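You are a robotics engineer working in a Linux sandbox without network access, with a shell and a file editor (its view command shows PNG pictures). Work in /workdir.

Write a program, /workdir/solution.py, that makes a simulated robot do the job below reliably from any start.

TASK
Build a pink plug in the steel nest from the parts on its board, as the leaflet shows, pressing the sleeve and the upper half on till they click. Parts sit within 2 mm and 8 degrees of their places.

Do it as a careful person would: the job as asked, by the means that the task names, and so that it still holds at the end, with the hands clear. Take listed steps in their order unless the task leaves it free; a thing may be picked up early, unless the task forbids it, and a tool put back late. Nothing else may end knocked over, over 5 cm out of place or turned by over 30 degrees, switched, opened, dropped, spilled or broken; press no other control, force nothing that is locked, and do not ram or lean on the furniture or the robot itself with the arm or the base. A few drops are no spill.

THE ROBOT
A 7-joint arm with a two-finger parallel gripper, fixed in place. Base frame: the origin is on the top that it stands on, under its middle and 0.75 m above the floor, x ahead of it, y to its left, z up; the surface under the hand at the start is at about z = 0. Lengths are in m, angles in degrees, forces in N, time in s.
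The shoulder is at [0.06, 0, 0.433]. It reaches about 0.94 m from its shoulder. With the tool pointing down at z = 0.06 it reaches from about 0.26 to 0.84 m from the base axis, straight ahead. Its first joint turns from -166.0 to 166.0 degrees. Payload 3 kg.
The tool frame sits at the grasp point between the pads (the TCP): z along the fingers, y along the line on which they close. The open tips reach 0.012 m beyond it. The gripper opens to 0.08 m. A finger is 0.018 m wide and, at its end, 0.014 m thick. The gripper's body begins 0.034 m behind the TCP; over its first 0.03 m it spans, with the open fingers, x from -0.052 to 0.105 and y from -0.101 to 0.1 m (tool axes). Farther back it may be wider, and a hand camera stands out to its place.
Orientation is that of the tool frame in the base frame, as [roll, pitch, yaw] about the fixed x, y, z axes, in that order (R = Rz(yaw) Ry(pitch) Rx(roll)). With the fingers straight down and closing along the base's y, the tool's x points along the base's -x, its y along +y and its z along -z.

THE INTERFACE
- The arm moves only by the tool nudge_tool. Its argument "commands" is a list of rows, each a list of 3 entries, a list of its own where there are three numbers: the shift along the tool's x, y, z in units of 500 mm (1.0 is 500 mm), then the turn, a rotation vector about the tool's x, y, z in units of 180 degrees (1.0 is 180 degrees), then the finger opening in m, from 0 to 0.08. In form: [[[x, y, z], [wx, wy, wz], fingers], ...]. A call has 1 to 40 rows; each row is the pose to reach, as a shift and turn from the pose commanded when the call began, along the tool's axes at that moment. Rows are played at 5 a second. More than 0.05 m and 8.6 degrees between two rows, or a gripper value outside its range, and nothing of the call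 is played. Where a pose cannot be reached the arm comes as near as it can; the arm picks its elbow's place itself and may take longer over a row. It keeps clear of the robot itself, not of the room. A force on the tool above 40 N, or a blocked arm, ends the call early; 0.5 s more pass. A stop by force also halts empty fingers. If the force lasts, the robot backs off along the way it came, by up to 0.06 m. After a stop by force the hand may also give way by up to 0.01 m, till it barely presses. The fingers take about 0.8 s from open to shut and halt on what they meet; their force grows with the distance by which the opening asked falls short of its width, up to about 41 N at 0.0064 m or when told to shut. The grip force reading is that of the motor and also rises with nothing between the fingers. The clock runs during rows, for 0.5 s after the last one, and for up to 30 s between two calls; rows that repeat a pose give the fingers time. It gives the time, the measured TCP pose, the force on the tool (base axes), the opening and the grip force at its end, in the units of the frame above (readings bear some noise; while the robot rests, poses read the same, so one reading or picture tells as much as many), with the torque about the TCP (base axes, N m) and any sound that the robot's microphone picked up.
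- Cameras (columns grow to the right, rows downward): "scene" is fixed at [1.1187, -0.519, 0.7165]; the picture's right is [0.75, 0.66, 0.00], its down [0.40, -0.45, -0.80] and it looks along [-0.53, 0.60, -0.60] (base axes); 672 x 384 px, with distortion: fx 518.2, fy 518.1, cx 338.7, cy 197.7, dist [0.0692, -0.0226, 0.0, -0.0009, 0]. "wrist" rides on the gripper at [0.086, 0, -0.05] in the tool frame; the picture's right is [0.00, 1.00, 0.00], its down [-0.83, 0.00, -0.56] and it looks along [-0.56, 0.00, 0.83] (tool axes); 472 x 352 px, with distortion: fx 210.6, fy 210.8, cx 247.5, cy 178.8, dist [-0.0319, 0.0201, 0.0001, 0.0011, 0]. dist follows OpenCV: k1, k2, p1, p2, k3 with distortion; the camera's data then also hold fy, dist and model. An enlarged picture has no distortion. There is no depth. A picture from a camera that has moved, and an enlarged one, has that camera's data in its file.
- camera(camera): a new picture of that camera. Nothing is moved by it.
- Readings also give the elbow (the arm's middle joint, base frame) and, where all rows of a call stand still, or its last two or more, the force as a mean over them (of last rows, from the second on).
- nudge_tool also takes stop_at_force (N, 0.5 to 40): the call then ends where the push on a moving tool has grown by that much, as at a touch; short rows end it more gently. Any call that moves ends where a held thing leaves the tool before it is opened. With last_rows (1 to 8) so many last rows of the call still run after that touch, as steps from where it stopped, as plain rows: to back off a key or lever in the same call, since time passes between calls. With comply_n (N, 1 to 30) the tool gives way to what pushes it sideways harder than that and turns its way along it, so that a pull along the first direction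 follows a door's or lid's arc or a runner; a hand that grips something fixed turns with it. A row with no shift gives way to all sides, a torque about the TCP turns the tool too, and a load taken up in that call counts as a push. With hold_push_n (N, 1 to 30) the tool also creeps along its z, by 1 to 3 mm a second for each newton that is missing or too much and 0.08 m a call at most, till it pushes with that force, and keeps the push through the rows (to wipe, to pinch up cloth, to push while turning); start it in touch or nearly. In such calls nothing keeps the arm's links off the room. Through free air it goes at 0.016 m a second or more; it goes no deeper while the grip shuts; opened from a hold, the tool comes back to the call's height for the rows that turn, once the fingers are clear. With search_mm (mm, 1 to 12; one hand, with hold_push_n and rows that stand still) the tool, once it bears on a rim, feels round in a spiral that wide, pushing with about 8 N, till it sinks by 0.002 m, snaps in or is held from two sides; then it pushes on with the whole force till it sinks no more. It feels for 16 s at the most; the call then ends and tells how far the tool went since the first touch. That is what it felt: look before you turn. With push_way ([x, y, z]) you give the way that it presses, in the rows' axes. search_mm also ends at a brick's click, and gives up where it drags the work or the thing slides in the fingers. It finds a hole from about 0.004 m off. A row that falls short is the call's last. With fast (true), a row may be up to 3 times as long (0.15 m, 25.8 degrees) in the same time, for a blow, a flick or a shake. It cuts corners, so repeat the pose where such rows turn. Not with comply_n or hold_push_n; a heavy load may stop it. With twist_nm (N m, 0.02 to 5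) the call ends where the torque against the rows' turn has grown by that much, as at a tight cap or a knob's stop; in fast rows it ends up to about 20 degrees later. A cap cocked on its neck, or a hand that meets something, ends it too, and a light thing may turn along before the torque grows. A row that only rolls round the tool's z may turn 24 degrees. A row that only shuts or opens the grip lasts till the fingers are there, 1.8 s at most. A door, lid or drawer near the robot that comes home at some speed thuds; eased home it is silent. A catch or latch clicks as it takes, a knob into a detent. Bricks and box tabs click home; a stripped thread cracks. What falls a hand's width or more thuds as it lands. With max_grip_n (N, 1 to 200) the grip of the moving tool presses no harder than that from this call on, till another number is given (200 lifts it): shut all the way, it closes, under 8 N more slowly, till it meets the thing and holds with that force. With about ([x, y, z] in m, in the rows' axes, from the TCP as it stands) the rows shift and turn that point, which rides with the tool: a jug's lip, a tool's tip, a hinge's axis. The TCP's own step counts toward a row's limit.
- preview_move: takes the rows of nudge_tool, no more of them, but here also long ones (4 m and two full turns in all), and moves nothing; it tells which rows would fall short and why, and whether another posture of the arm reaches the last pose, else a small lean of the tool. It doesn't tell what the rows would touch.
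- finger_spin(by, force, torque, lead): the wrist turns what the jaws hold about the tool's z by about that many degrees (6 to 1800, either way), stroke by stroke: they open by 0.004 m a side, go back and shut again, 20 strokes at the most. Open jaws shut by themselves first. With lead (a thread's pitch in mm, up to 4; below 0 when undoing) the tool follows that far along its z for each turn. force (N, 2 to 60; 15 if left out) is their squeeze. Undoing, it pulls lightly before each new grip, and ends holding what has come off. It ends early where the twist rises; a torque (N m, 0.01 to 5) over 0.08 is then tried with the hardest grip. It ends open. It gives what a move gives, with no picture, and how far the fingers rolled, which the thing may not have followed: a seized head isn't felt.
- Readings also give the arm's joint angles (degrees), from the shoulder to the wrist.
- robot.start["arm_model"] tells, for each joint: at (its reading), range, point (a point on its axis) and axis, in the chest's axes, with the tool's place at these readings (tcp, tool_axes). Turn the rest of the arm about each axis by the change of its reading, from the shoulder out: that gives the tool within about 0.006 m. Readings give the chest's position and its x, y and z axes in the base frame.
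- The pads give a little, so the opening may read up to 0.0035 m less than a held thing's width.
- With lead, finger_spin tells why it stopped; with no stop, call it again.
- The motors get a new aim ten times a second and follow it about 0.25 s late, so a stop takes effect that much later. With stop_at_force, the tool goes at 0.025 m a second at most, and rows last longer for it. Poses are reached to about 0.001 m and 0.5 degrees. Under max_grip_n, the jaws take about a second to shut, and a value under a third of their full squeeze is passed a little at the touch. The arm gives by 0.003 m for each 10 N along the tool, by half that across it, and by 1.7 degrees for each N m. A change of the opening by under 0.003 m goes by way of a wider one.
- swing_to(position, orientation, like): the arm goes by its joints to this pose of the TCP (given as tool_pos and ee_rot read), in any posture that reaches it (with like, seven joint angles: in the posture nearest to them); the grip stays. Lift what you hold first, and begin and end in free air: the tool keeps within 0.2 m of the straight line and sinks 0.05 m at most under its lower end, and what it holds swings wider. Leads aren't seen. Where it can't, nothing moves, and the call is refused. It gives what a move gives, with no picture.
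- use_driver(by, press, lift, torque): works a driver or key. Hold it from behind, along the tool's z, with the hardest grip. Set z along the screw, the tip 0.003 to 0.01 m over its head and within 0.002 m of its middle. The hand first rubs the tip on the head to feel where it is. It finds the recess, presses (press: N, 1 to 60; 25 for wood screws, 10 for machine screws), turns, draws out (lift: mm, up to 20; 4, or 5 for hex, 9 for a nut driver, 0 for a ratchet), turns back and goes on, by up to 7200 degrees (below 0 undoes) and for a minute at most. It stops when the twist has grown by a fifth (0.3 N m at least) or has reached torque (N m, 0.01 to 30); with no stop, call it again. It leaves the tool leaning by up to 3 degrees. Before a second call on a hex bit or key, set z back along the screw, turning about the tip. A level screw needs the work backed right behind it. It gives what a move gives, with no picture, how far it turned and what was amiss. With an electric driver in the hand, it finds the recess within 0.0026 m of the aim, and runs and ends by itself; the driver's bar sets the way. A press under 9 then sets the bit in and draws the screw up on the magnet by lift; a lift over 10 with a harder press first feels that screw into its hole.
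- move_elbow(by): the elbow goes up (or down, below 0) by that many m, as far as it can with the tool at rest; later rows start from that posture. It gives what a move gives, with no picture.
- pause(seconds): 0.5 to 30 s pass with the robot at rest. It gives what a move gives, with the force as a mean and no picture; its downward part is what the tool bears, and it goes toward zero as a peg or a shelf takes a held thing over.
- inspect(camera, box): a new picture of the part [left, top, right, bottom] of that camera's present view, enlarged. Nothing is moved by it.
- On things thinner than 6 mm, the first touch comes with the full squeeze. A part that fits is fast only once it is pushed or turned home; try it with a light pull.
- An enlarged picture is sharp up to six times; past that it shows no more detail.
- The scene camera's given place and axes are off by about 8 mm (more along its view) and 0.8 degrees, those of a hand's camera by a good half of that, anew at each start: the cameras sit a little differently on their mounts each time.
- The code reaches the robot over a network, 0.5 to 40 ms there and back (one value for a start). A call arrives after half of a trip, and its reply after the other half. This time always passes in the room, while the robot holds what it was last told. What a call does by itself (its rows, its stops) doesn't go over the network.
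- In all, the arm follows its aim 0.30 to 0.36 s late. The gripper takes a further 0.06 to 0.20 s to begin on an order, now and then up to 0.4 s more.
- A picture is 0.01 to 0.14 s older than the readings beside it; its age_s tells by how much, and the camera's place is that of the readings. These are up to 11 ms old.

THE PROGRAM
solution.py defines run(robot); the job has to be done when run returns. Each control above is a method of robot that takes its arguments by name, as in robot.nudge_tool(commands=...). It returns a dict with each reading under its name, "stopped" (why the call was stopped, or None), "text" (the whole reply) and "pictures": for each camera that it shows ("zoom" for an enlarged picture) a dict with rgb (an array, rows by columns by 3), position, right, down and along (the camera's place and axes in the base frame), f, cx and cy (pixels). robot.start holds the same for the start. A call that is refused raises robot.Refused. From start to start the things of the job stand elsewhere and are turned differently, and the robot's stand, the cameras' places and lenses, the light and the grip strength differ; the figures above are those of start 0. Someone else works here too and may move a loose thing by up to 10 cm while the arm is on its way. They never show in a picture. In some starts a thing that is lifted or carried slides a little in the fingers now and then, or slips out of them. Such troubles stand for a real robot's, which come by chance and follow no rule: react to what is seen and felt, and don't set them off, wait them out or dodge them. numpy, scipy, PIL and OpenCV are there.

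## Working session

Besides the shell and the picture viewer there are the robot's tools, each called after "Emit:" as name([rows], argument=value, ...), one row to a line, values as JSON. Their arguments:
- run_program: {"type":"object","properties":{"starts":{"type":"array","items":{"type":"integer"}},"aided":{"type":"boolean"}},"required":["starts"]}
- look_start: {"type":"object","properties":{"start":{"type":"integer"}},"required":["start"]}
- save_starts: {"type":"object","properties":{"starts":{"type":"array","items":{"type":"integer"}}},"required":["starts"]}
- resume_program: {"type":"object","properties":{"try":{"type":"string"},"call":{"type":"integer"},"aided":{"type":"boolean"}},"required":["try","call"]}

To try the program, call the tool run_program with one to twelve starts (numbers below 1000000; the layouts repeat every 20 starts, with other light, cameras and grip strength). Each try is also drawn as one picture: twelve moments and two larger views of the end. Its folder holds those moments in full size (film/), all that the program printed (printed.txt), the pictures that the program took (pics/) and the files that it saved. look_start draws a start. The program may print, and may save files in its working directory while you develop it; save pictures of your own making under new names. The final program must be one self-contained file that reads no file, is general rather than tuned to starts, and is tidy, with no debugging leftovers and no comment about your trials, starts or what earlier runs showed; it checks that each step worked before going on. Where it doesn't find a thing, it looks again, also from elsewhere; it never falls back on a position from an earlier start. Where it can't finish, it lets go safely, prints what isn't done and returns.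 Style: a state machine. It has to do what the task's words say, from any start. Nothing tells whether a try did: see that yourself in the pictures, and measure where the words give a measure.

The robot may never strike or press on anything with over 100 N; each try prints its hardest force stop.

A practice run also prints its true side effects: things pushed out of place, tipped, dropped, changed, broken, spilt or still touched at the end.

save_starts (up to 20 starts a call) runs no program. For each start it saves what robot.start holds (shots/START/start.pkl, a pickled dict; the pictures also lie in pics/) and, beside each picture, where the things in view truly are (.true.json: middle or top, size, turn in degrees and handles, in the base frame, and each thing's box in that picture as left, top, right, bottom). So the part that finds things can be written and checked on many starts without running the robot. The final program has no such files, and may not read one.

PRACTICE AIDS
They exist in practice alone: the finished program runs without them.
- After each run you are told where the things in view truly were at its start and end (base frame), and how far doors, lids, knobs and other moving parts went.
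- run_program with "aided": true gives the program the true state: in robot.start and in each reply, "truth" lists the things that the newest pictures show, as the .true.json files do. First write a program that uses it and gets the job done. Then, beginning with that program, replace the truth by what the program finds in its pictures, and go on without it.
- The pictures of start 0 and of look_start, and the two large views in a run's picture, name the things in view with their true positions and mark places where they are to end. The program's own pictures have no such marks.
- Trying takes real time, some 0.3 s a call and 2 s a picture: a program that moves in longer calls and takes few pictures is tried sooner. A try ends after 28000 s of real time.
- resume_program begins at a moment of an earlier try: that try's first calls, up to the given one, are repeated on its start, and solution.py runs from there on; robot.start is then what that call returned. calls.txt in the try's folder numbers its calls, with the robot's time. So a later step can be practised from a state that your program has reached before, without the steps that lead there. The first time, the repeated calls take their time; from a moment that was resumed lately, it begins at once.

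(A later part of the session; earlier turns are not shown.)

View /workdir/m_scene0.png

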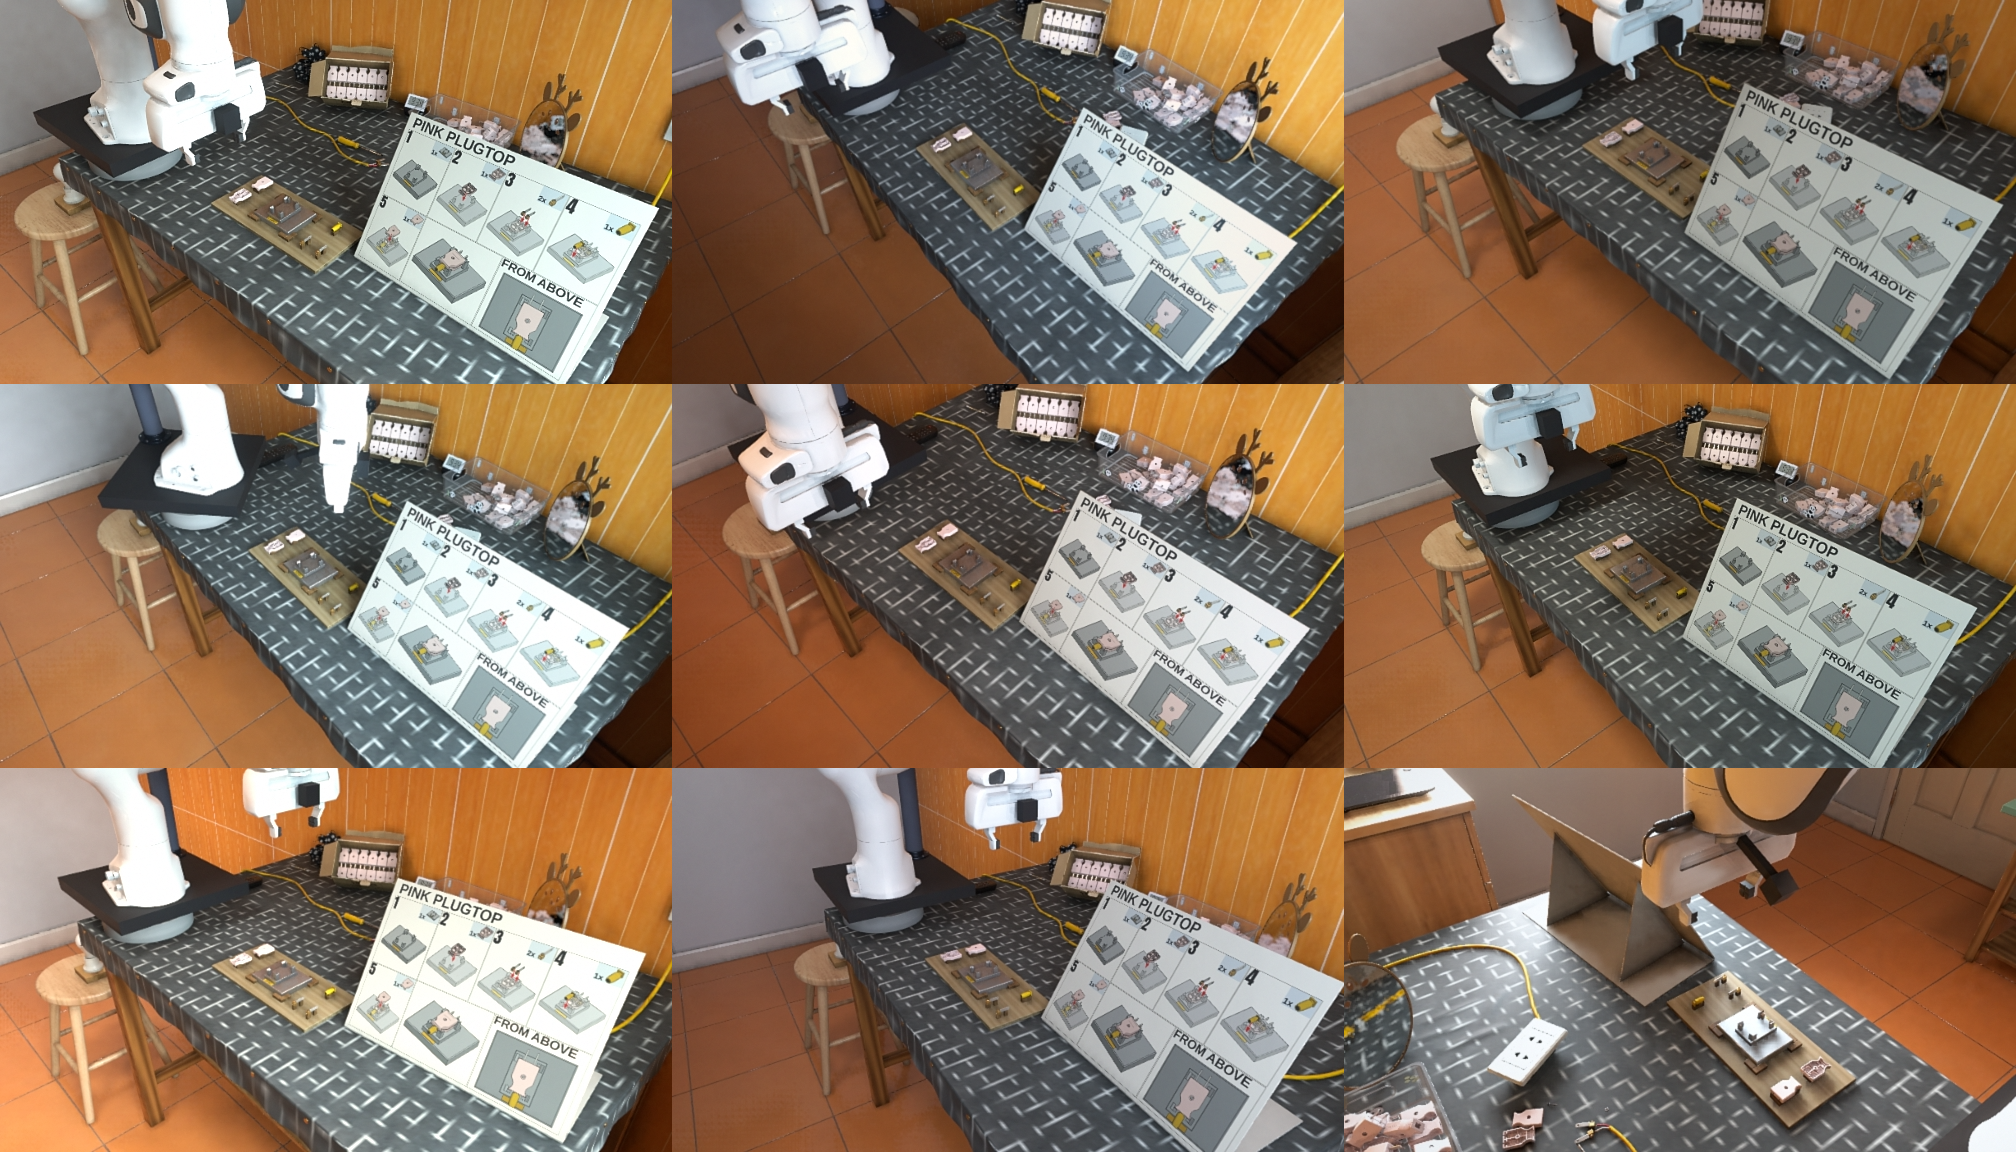

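View /workdir/m_scene1.png

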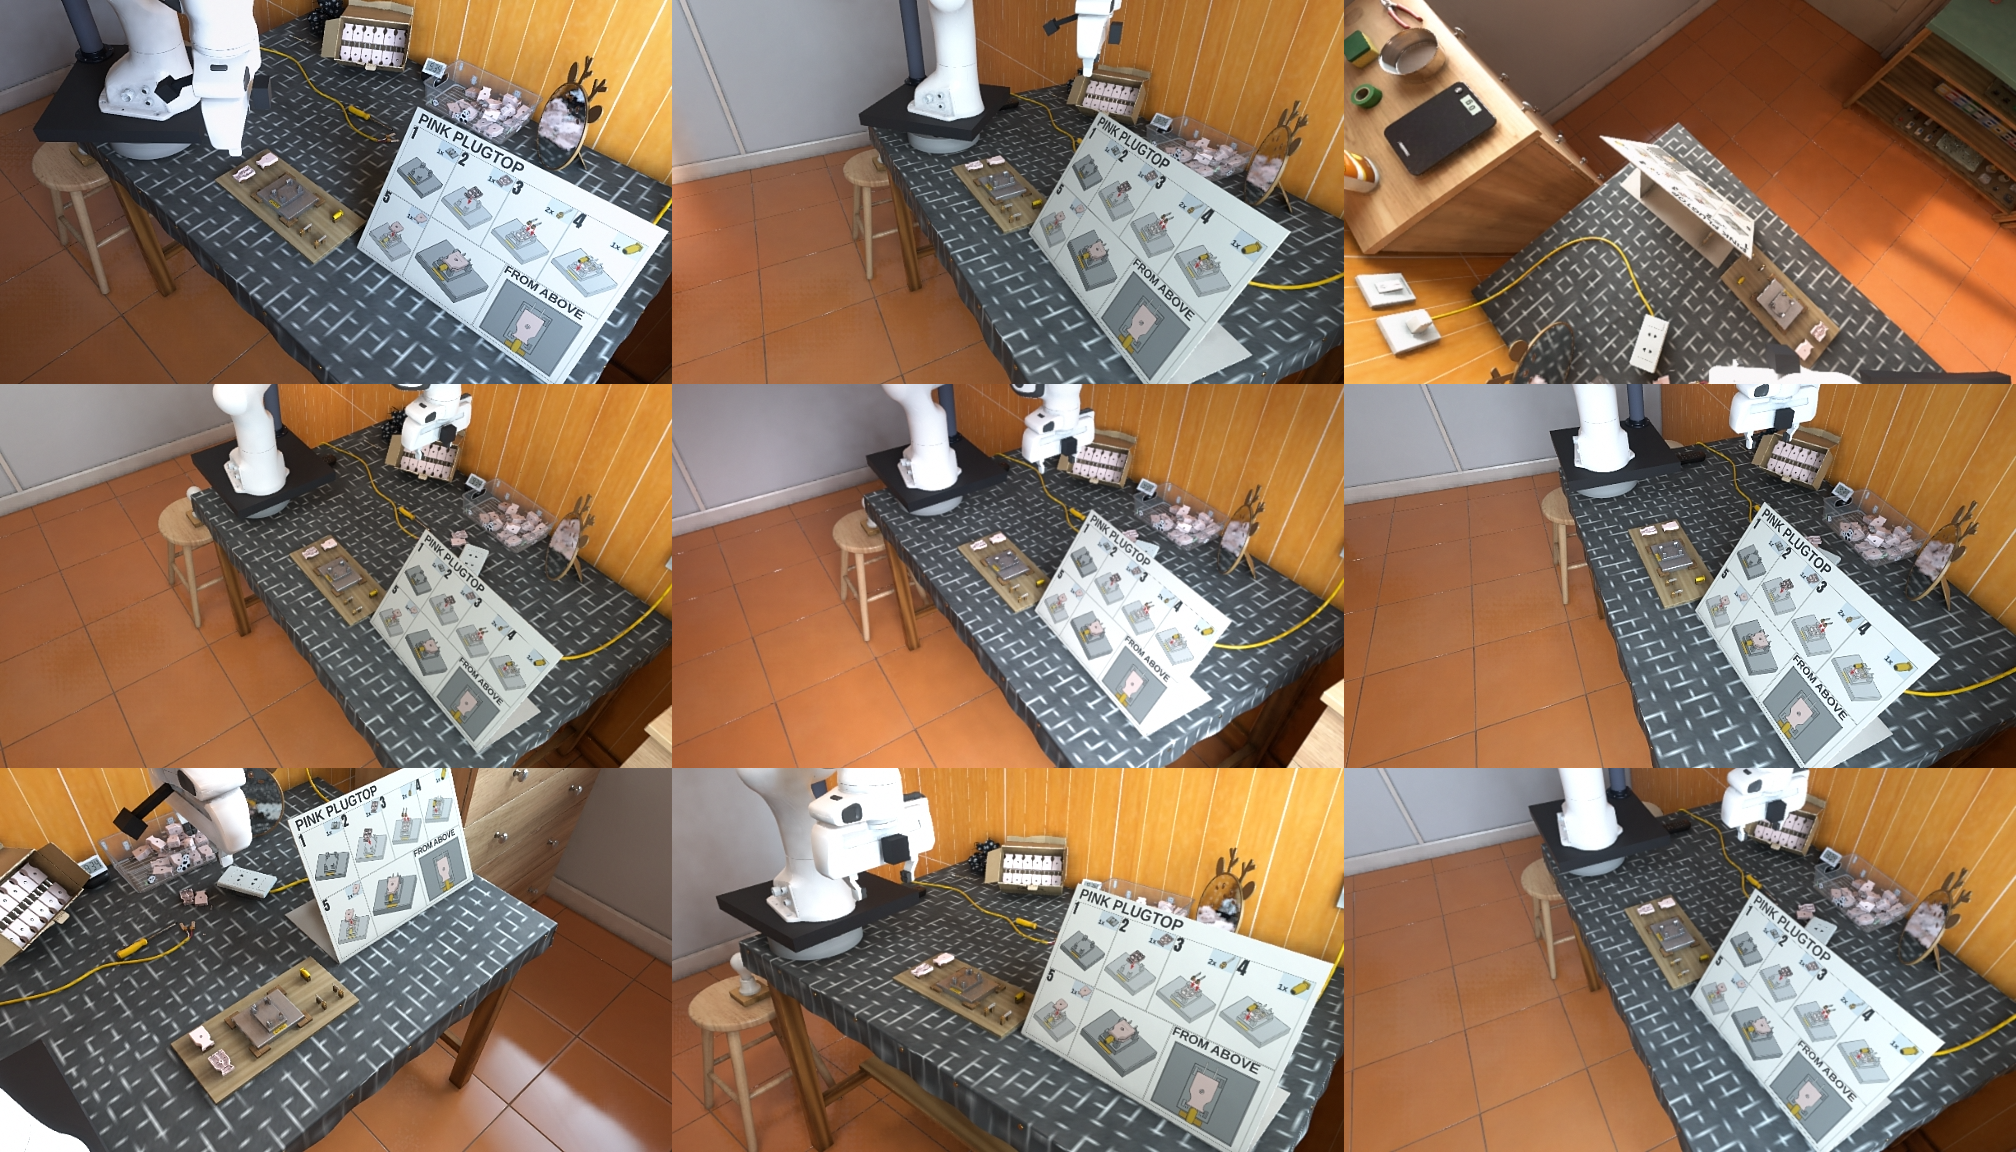

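```bash
cd /workdir; cat > lib0.py <<'EOF'
import numpy as np, cv2, pickle
from scipy.spatial.transform import Rotation as Rot
def save(name, pic):
    pickle.dump(pic, open(name+'.pkl','wb'))
    cv2.imwrite(name+'.png', pic['rgb'][:,:,::-1])
class Arm:
    def __init__(s, robot):
        s.r=robot; s.last=robot.start
        s.p=np.array(robot.start['tool_pos']); s.R=Rot.from_euler('xyz',robot.start['ee_rot'],degrees=True)
        s.g=0.08
    def go(s,p,R=None,g=None,step=0.04,**kw):
        p=np.array(p,float); R=s.R if R is None else R; g=s.g if g is None else g
        d=s.R.inv().apply(p-s.p); w=(s.R.inv()*R).as_rotvec(degrees=True)
        n=int(max(1,np.ceil(np.linalg.norm(d)/step),np.ceil(np.linalg.norm(w)/8)))
        rows=[[list(d*(i+1)/n/0.5),list(w*(i+1)/n/180),g] for i in range(n)]
        s.last=s.r.nudge_tool(commands=rows,**kw)
        s.p=p;s.R=R;s.g=g
        return s.last
def down(yaw,tilt=0):
    return Rot.from_euler('z',yaw,degrees=True)*Rot.from_euler('xyz',[180,0,180],degrees=True)*Rot.from_euler('y',tilt,degrees=True)
EOF
cat lib0.py > solution.py; cat >> solution.py <<'EOF'
def run(robot):
    for i,b in enumerate([[390,135,470,215],[430,150,510,235],[480,170,570,260],[540,195,650,300],[355,195,435,285],[400,225,500,315],[470,255,600,384],[210,170,365,280]]):
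        r=robot.inspect(camera='scene',box=b)
        print(r['text'], {k:(v if k!='rgb' else v.shape) for k,v in r['pictures']['zoom'].items()})
        save(f'leaf{i}',r['pictures']['zoom'])
    a=Arm(robot)
    r=a.go([0.46,0.07,0.2])
    print(r['text'], r.keys(), r['pictures'].keys())
    r=a.go([0.46,0.07,0.10])
    r=robot.camera(camera='wrist'); save('w0',r['pictures']['wrist'])
    r=robot.inspect(camera='wrist',box=[180,40,320,150]); save('w1',r['pictures']['zoom'])
    print(r['text'], {k:(v if k!='rgb' else v.shape) for k,v in r['pictures']['zoom'].items()})
EOF
```

```text
(no output)
```

Emit:
run_program(starts=[0], aided=true)

```text
start 0: the program ran to its end; ended at 3 s after 12 calls; force stops 0; side effects: none; picture: runs/002_start0/film.png
truly, at the start (base frame, m): lower plug half middle [0.345, 0.044, 0.023], turned 0.0 degrees; terminal pin middle [0.556, 0.036, 0.024], turned 0.0 degrees; terminal pin middle [0.598, 0.036, 0.024], turned 0.0 degrees; cord sleeve middle [0.575, 0.105, 0.024], turned 0.0 degrees; upper plug half middle [0.345, 0.109, 0.023], turned 0.0 degrees; steel plug nest middle [0.46, 0.07, 0.027], turned 0.0 degrees; plug work board middle [0.46, 0.07, 0.011], turned 0.0 degrees
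truly, at the end (base frame, m): lower plug half middle [0.345, 0.044, 0.023], turned 0.0 degrees; terminal pin middle [0.556, 0.036, 0.024], turned 0.0 degrees; terminal pin middle [0.598, 0.036, 0.024], turned 0.0 degrees; cord sleeve middle [0.575, 0.105, 0.024], turned 0.0 degrees; upper plug half middle [0.345, 0.109, 0.023], turned 0.0 degrees; steel plug nest middle [0.46, 0.07, 0.027], turned 0.0 degrees; plug work board middle [0.46, 0.07, 0.011], turned 0.0 degrees; plug pin middle [0.484, 0.386, 0.002], turned -122.0 degrees; plug pin middle [0.468, 0.396, 0.002], turned 81.0 degrees; yellow screwdriver middle [0.395, 0.404, 0.008], turned 4.0 degrees; socket box middle [0.642, 0.4, 0.019], turned 28.0 degrees; plug leaflet middle [0.856, 0.171, 0.133], turned -1.0 degrees
72, 3)}
3.70 times; it has an f, cx and cy of its own {'position': array([ 1.1187, -0.519 ,  0.7165]), 'right': array([0.7471, 0.6647, 0.    ]), 'down': array([ 0.4013, -0.4511, -0.7972]), 'along': array([-0.5299,  0.5956, -0.6037]), 'f': 1915.6, 'cx': -596.3, 'cy': 9.9, 'age_s': 0.059, 'rgb': (384, 672, 3)}
4.28 times; it has an f, cx and cy of its own {'position': array([ 1.1187, -0.519 ,  0.7165]), 'right': array([0.7471, 0.6647, 0.    ]), 'down': array([ 0.4013, -0.4511, -0.7972]), 'along': array([-0.5299,  0.5956, -0.6037]), 'f': 2215.4, 'cx': 95.7, 'cy': 11.4, 'age_s': 0.099, 'rgb': (384, 672, 3)}
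4.28 times; it has an f, cx and cy of its own {'position': array([ 1.1187, -0.519 ,  0.7165]), 'right': array([0.7471, 0.6647, 0.    ]), 'down': array([ 0.4013, -0.4511, -0.7972]), 'along': array([-0.5299,  0.5956, -0.6037]), 'f': 2219.4, 'cx': -138.3, 'cy': -116.3, 'age_s': 0.073, 'rgb': (384, 672, 3)}
3.01 times; it has an f, cx and cy of its own {'position': array([ 1.1187, -0.519 ,  0.7165]), 'right': array([0.7471, 0.6647, 0.    ]), 'down': array([ 0.4013, -0.4511, -0.7972]), 'along': array([-0.5299,  0.5956, -0.6037]), 'f': 1557.7, 'cx': -246.3, 'cy': -169.6, 'age_s': 0.047, 'rgb': (384, 672, 3)}
3.50 times; it has an f, cx and cy of its own {'position': array([ 1.1187, -0.519 ,  0.7165]), 'right': array([0.7471, 0.6647, 0.    ]), 'down': array([ 0.4013, -0.4511, -0.7972]), 'along': array([-0.5299,  0.5956, -0.6037]), 'f': 1811.5, 'cx': 513.7, 'cy': 96.8, 'age_s': 0.077, 'rgb': (384, 672, 3)}
t: 2.0
tool_pos: [0.4596, 0.0706, 0.1999]
ee_rot: [-179.9, 0.0, 180.0]
ft_force: [0.0, -0.7, -0.4]
moment: [-0.07, 0.02, -0.03]
finger_gap: 0.0799
gripper_force: 0.0
joint angles: [50.4, 6.7, -37.8, 154.9, 11.8, 20.2, 1.7]
elbow: [0.1636, 0.0462, 0.7399]
joints allow a turn about the tool's z of: [150.0, -210.0]
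chest position: [-0.0, 0.0, 0.4329]
chest axes: [[1.0, 0.0001, 0.0], [-0.0001, 1.0, 0.0], [0.0, 0.0, 1.0]] dict_keys(['stopped', 'text', 't', 'tool_pos', 'ee_rot', 'ft_force', 'moment', 'finger_gap', 'gripper_force', 'joint angles', 'elbow', "joints allow a turn about the tool's z of", 'chest position', 'chest axes', 'truth', 'pictures']) dict_keys([])
3.14 times; it has an f, cx and cy of its own {'position': array([0.3727, 0.0706, 0.1498]), 'right': array([-0.0014,  1.    ,  0.0011]), 'down': array([8.278e-01, 5.000e-04, 5.609e-01]), 'along': array([ 0.5609,  0.0016, -0.8278]), 'f': 662.1, 'cx': 228.6, 'cy': 441.4, 'age_s': 0.032, 'rgb': (351, 472, 3)}
```

```bash
cd /workdir; ls -R runs/002_start0 | head -80; cat > mont.py <<'EOF'
import sys,cv2,numpy as np
def mont(files,out,cols=2,scale=1.0):
    ims=[cv2.imread(f) if isinstance(f,str) else f for f in files]
    ims=[cv2.resize(i,None,fx=scale,fy=scale,interpolation=cv2.INTER_CUBIC) for i in ims]
    h=max(i.shape[0] for i in ims); w=max(i.shape[1] for i in ims)
    rows=(len(ims)+cols-1)//cols
    a=np.zeros((rows*h,cols*w,3),np.uint8)
    for k,i in enumerate(ims):
        a[k//cols*h:k//cols*h+i.shape[0],k%cols*w:k%cols*w+i.shape[1]]=i
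    cv2.imwrite(out,a)
if __name__=='__main__':
    mont(sys.argv[4:],sys.argv[1],int(sys.argv[2]),float(sys.argv[3]))
EOF
find . -name 'leaf0.png'
```

```text
runs/002_start0:
calls.txt
film
film.png
leaf0.pkl
leaf0.png
leaf1.pkl
leaf1.png
leaf2.pkl
leaf2.png
leaf3.pkl
leaf3.png
leaf4.pkl
leaf4.png
leaf5.pkl
leaf5.png
leaf6.pkl
leaf6.png
leaf7.pkl
leaf7.png
pics
printed.txt
solution.py
w0.pkl
w0.png
w1.pkl
w1.png

runs/002_start0/film:
00_0s.png
01_0s.png
02_0s.png
03_0s.png
04_0s.png
05_0s.png
06_3s.png
07_3s.png
08_3s.png
09_3s.png
10_3s.png
11_3s.png

runs/002_start0/pics:
000_scene.json
000_scene.png
000_wrist.json
000_wrist.png
001_zoom.json
001_zoom.png
002_zoom.json
002_zoom.png
003_zoom.json
003_zoom.png
004_zoom.json
004_zoom.png
005_zoom.json
005_zoom.png
006_zoom.json
006_zoom.png
007_zoom.json
007_zoom.png
008_zoom.json
008_zoom.png
011_wrist.json
011_wrist.png
012_zoom.json
012_zoom.png
./runs/002_start0/leaf0.png
```

```bash
cd /workdir; d=runs/002_start0; python3 mont.py v.png 2 1.4 $d/leaf[0-3].png; python3 mont.py v2.png 2 1.4 $d/leaf[4-7].png;  python3 mont.py v3.png 2 2 $d/w[01].png; cat $d/calls.txt
```

```text
1 0.0 s inspect
2 0.1 s inspect
3 0.1 s inspect
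4 0.1 s inspect
5 0.2 s inspect
6 0.2 s inspect
7 0.3 s inspect
8 0.3 s inspect
9 2.0 s nudge_tool
10 3.3 s nudge_tool
11 3.3 s camera
12 3.4 s inspect
```

View /workdir/v.png

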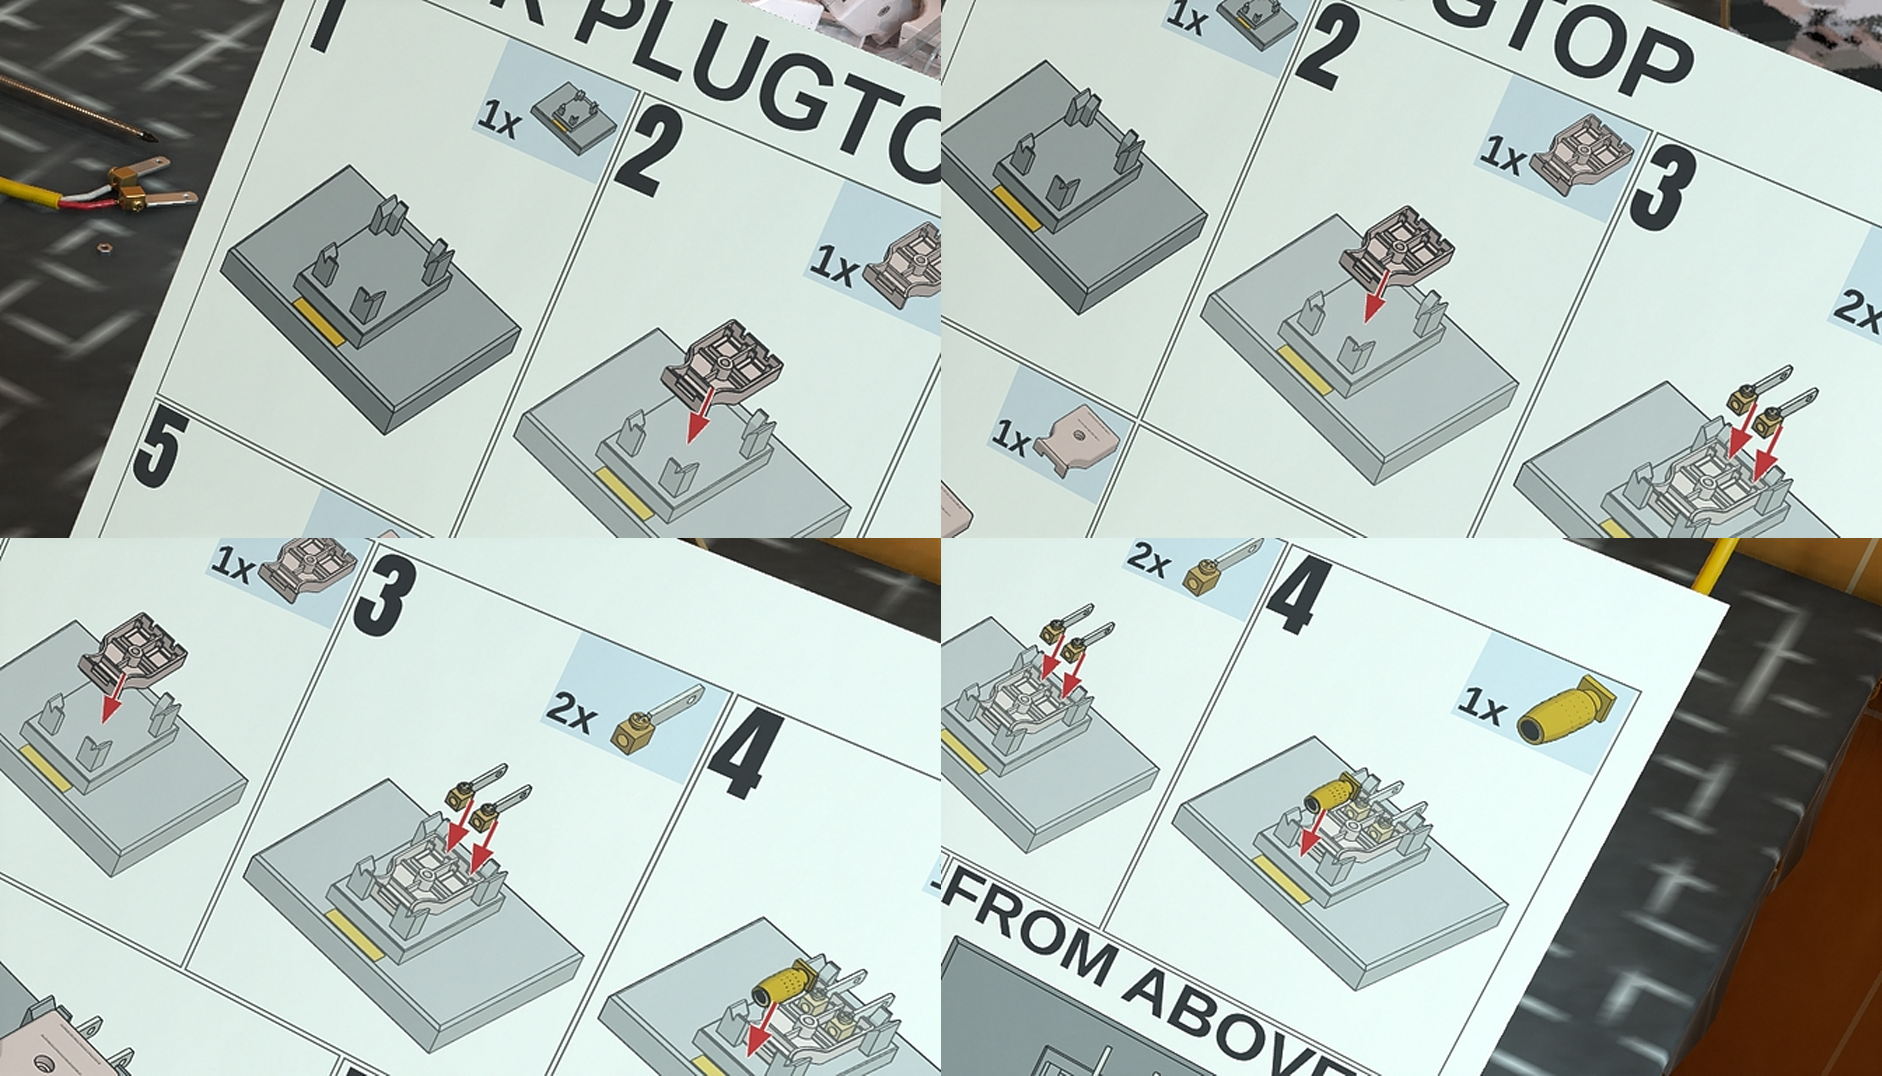

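View /workdir/v2.png

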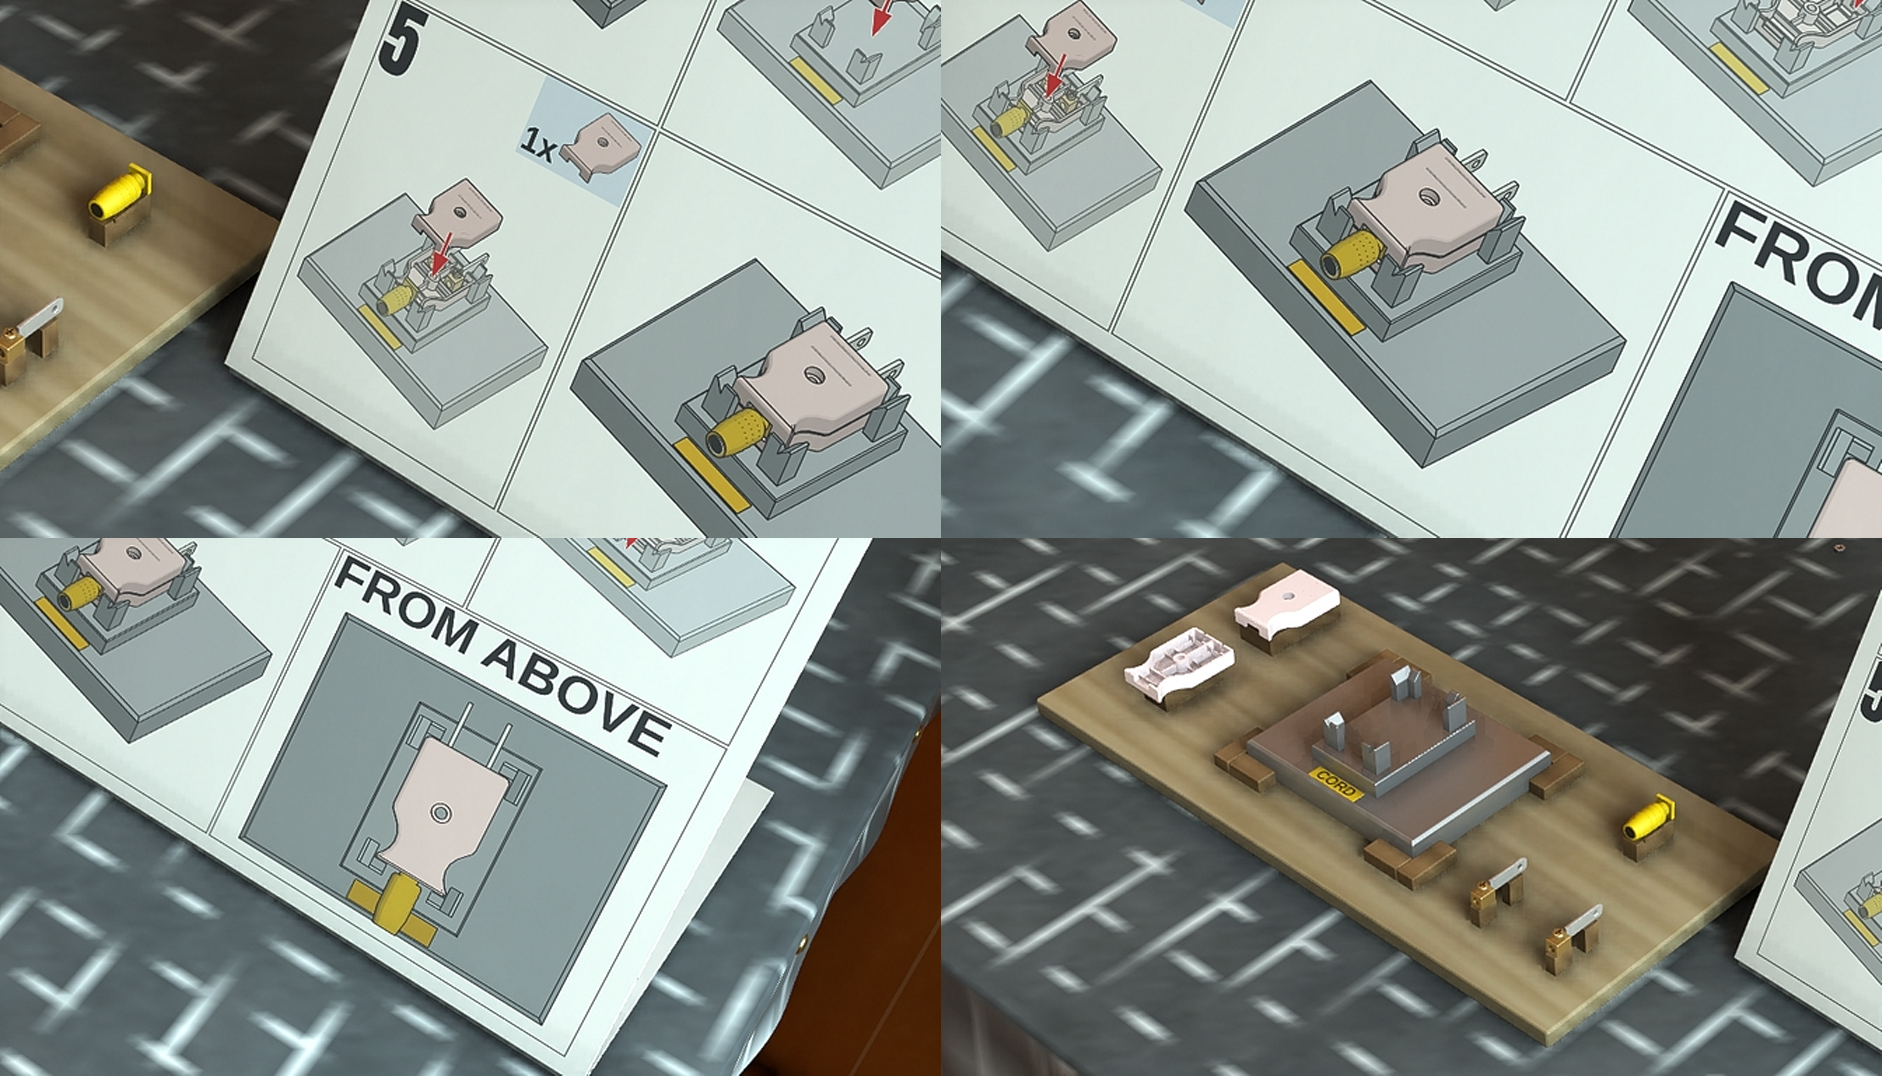

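View /workdir/v3.png

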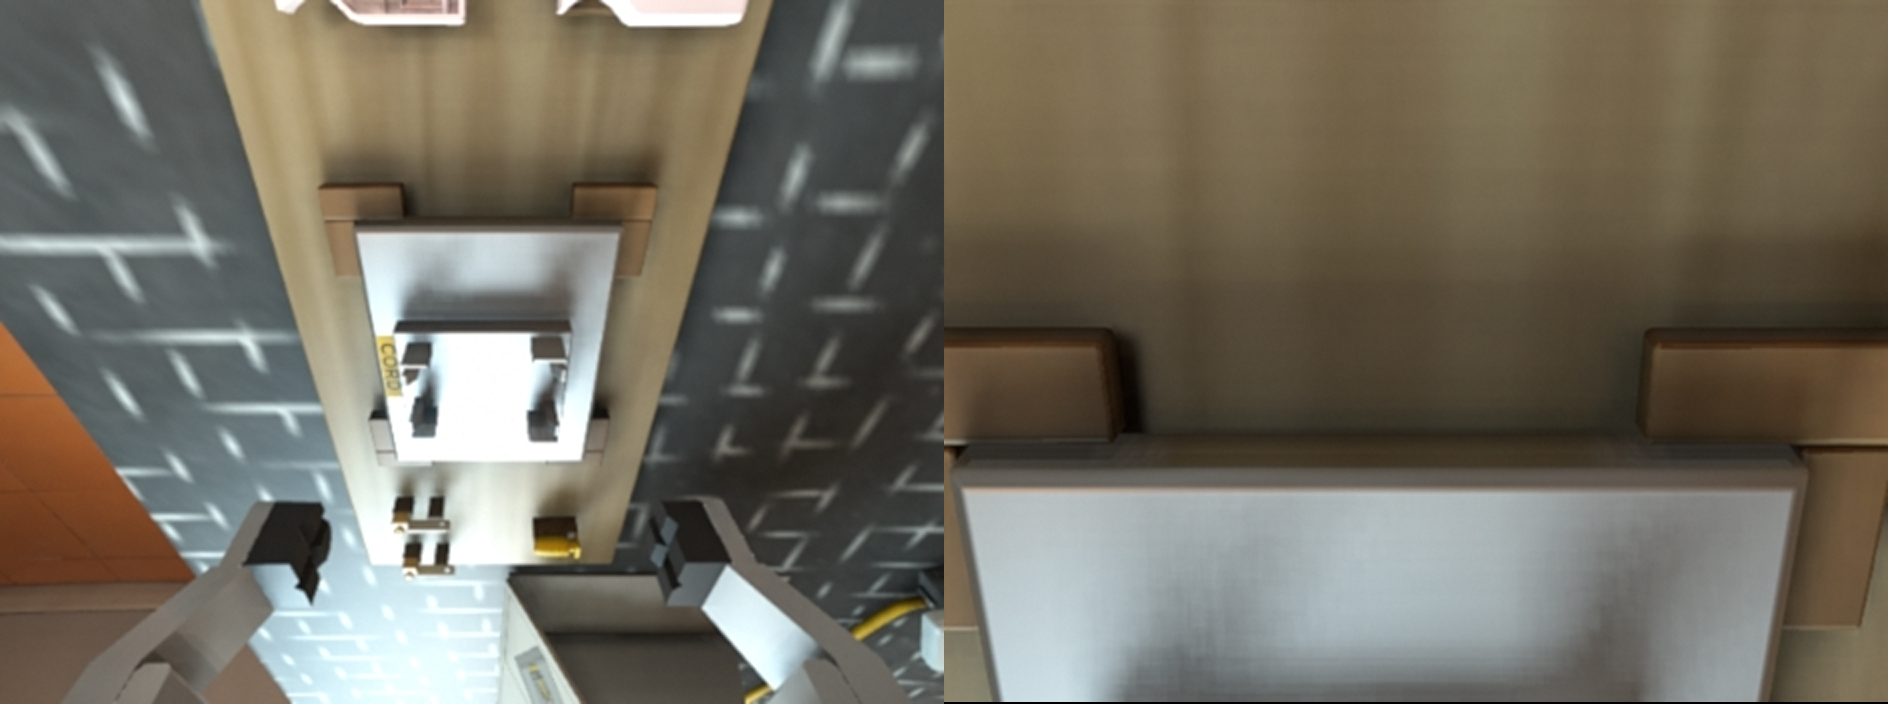

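```bash
cd /workdir; cat >> lib0.py <<'EOF'
def proj(pic,P):
    P=np.atleast_2d(P)-pic['position']
    x=P@pic['right']; y=P@pic['down']; z=P@pic['along']
    x=x/z;y=y/z
    if 'dist' in pic:
        k1,k2,p1,p2,k3=pic['dist']; r2=x*x+y*y; k=1+k1*r2+k2*r2*r2+k3*r2**3
        x,y=x*k+2*p1*x*y+p2*(r2+2*x*x), y*k+p1*(r2+2*y*y)+2*p2*x*y
    return np.c_[pic['cx']+pic['f']*x, pic['cy']+pic.get('fy',pic['f'])*y]
def zoom(robot,a,cam,P,rad,name):
    pic=robot.camera(camera=cam)['pictures'][cam]
    uv=proj(pic,P)[0]; d=(np.array(P)-pic['position'])@pic['along']; h=pic['f']*rad/d
    H,W=pic['rgb'].shape[:2]
    w=h*W/H
    box=[max(0,uv[0]-w),max(0,uv[1]-h),min(W,uv[0]+w),min(H,uv[1]+h)]
    r=robot.inspect(camera=cam,box=[int(round(b)) for b in box])
    z=r['pictures']['zoom']; z['tool_pos']=a.last['tool_pos']; z['ee_rot']=a.last['ee_rot']; z['box']=box
    save(name,z)
    return z
EOF
cat lib0.py > solution.py; cat >> solution.py <<'EOF'
def run(robot):
    a=Arm(robot)
    def hold(n=2):
        a.last=robot.nudge_tool(commands=[[[0,0,0],[0,0,0],a.g]]*n)
    def view(P,yaw,back,z,rad,name):
        R=down(yaw)
        p=np.array(P)-R.apply([back,0,0]); p[2]=z
        a.go(p,R); hold()
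        print(name,a.last['tool_pos'],a.last['ee_rot'],a.last['stopped'])
        return zoom(robot,a,'wrist',P,rad,name)
    a.go([0.46,0.0,0.2])
    a.go([0.46,0.0,0.09])
    for yaw in (-90,0,90,180):
        for back,nm in ((0.086,'top'),(0.02,'obl')):
            view([0.46,0.07,0.033],yaw,back,0.075,0.03,f'nest_{yaw}_{nm}')
            if yaw!=180 or nm=='obl':
                view([0.345,0.044,0.025],yaw,back,0.07,0.022,f'low_{yaw}_{nm}')
                view([0.345,0.109,0.025],yaw,back,0.07,0.022,f'up_{yaw}_{nm}')
    for back,nm in ((0.086,'top'),(0.03,'obl')):
        view([0.556,0.036,0.025],180,back,0.07,0.015,f'pin_180_{nm}')
        view([0.575,0.105,0.025],180,back,0.07,0.015,f'slv_180_{nm}')
    a.go([0.46,0.0,0.09])
    a.go([0.5,0.0,0.09],down(90))
    view([0.556,0.036,0.025],90,0.0,0.07,0.015,f'pin_90_obl')
    a.go([0.5,0.0,0.09],down(0))
    view([0.556,0.036,0.025],0,0.0,0.07,0.015,f'pin_0_obl')
    view([0.575,0.105,0.025],0,0.0,0.07,0.015,f'slv_0_obl')
    a.go([0.5,-0.1,0.2],down(0))
    a.go([0.72,-0.2,0.3],down(41.6),0.03);hold(5)
    zoom(robot,a,'scene',a.p+[0,0,0.01],0.035,'f_a')
    zoom(robot,a,'wrist',a.p,0.025,'f_w')
    a.go([0.72,-0.2,0.3],down(131.6),0.0);hold(5)
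    zoom(robot,a,'scene',a.p+[0,0,0.01],0.035,'f_b')
    zoom(robot,a,'scene',a.p+[0,0,0.06],0.1,'f_b2')
    zoom(robot,a,'wrist',a.p,0.025,'f_w0')
    a.go([0.72,-0.2,0.3],down(131.6,-37),0.02);hold(5)
    zoom(robot,a,'scene',a.p+[0,0,0.01],0.035,'f_c')
    a.go([0.72,-0.2,0.3],down(131.6,37),0.02);hold(5)
    zoom(robot,a,'scene',a.p+[0,0,0.01],0.035,'f_d')
    zoom(robot,a,'scene',a.p+[0,0,0.06],0.1,'f_d2')
EOF
```

```text
(no output)
```

Emit:
run_program(starts=[0])

```text
start 0: the program ran to its end; ended at 105 s after 146 calls; force stops 0; side effects: none; picture: runs/003_start0/film.png
truly, at the start (base frame, m): lower plug half middle [0.345, 0.044, 0.023], turned 0.0 degrees; terminal pin middle [0.556, 0.036, 0.024], turned 0.0 degrees; terminal pin middle [0.598, 0.036, 0.024], turned 0.0 degrees; cord sleeve middle [0.575, 0.105, 0.024], turned 0.0 degrees; upper plug half middle [0.345, 0.109, 0.023], turned 0.0 degrees; steel plug nest middle [0.46, 0.07, 0.027], turned 0.0 degrees; plug work board middle [0.46, 0.07, 0.011], turned 0.0 degrees
truly, at the end (base frame, m): lower plug half middle [0.345, 0.044, 0.023], turned 0.0 degrees; terminal pin middle [0.556, 0.036, 0.024], turned 0.0 degrees; terminal pin middle [0.598, 0.036, 0.024], turned 0.0 degrees; cord sleeve middle [0.575, 0.105, 0.024], turned 0.0 degrees; plug leaflet middle [0.856, 0.171, 0.133], turned -1.0 degrees
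truly, parts that move: carton lock tab turns from 0 (shut) to 120 (open) degrees: 165 at the start, 165 to 165 on the way, 165 at the end; wide carton flap turns from 0 (shut) to 120 (open) degrees: 214 at the start, 214 to 214 on the way, 214 at the end
nest_-90_top [0.4599, -0.0158, 0.0756] [179.8, 0.0, 90.1] None
low_-90_top [0.3446, -0.0418, 0.0702] [179.9, 0.0, 90.1] None
up_-90_top [0.3437, 0.0236, 0.0705] [179.8, 0.0, 90.1] None
nest_-90_obl [0.4595, 0.0505, 0.0758] [-179.9, 0.0, 90.0] None
low_-90_obl [0.3443, 0.0239, 0.0704] [-179.9, 0.0, 90.0] None
up_-90_obl [0.3437, 0.0883, 0.0704] [-179.9, 0.0, 90.0] None
nest_0_top [0.5463, 0.0698, 0.0752] [180.0, 0.0, 179.8] None
low_0_top [0.4309, 0.0431, 0.0707] [180.0, 0.0, 179.8] None
up_0_top [0.4309, 0.1082, 0.0699] [180.0, 0.0, 179.8] None
nest_0_obl [0.4794, 0.0703, 0.0747] [-180.0, 0.0, 179.8] None
low_0_obl [0.3662, 0.044, 0.07] [-180.0, 0.0, 179.8] None
up_0_obl [0.3651, 0.1092, 0.0701] [-180.0, 0.0, 179.8] None
nest_90_top [0.4602, 0.1557, 0.0752] [179.9, 0.0, -90.2] None
low_90_top [0.3442, 0.1309, 0.07] [179.9, 0.0, -90.2] None
up_90_top [0.3448, 0.195, 0.0696] [179.9, 0.0, -90.2] None
nest_90_obl [0.4604, 0.0898, 0.0753] [179.9, 0.0, -90.2] None
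low_90_obl [0.3454, 0.065, 0.0695] [179.9, 0.0, -90.2] None
up_90_obl [0.3447, 0.1298, 0.0696] [179.9, 0.0, -90.2] None
nest_180_top [0.3735, 0.0698, 0.0752] [179.9, 0.0, -0.2] None
nest_180_obl [0.4392, 0.0704, 0.0769] [179.9, 0.0, -0.2] None
low_180_obl [0.3255, 0.0441, 0.0716] [179.9, 0.0, -0.1] None
up_180_obl [0.325, 0.1086, 0.0711] [179.9, 0.0, -0.2] None
pin_180_top [0.4702, 0.0361, 0.0694] [179.9, 0.0, -0.2] None
slv_180_top [0.4881, 0.1049, 0.0696] [179.9, 0.0, -0.2] None
pin_180_obl [0.526, 0.0358, 0.0704] [179.9, 0.0, -0.2] None
slv_180_obl [0.5449, 0.1044, 0.0703] [179.9, 0.0, -0.2] None
pin_90_obl [0.5554, 0.0353, 0.0698] [-179.9, 0.2, -89.7] None
pin_0_obl [0.5556, 0.0347, 0.0707] [179.9, 0.0, -179.9] None
slv_0_obl [0.5744, 0.1043, 0.0709] [179.9, 0.0, -179.9] None
```

```bash
cd /workdir; d=runs/003_start0; python3 mont.py v.png 4 1 $d/nest_*.png; python3 mont.py v2.png 4 1 $d/low_*.png $d/up_90_top.png;  python3 mont.py v3.png 4 1 $d/pin_*.png $d/slv_*.png $d/up_-90_obl.png; python3 mont.py v4.png 3 1 $d/f_*.png; ls $d/*.png
```

```text
runs/003_start0/f_a.png
runs/003_start0/f_b.png
runs/003_start0/f_b2.png
runs/003_start0/f_c.png
runs/003_start0/f_d.png
runs/003_start0/f_d2.png
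runs/003_start0/f_w.png
runs/003_start0/f_w0.png
runs/003_start0/film.png
runs/003_start0/low_-90_obl.png
runs/003_start0/low_-90_top.png
runs/003_start0/low_0_obl.png
runs/003_start0/low_0_top.png
runs/003_start0/low_180_obl.png
runs/003_start0/low_90_obl.png
runs/003_start0/low_90_top.png
runs/003_start0/nest_-90_obl.png
runs/003_start0/nest_-90_top.png
runs/003_start0/nest_0_obl.png
runs/003_start0/nest_0_top.png
runs/003_start0/nest_180_obl.png
runs/003_start0/nest_180_top.png
runs/003_start0/nest_90_obl.png
runs/003_start0/nest_90_top.png
runs/003_start0/pin_0_obl.png
runs/003_start0/pin_180_obl.png
runs/003_start0/pin_180_top.png
runs/003_start0/pin_90_obl.png
runs/003_start0/slv_0_obl.png
runs/003_start0/slv_180_obl.png
runs/003_start0/slv_180_top.png
runs/003_start0/up_-90_obl.png
runs/003_start0/up_-90_top.png
runs/003_start0/up_0_obl.png
runs/003_start0/up_0_top.png
runs/003_start0/up_180_obl.png
runs/003_start0/up_90_obl.png
runs/003_start0/up_90_top.png
```

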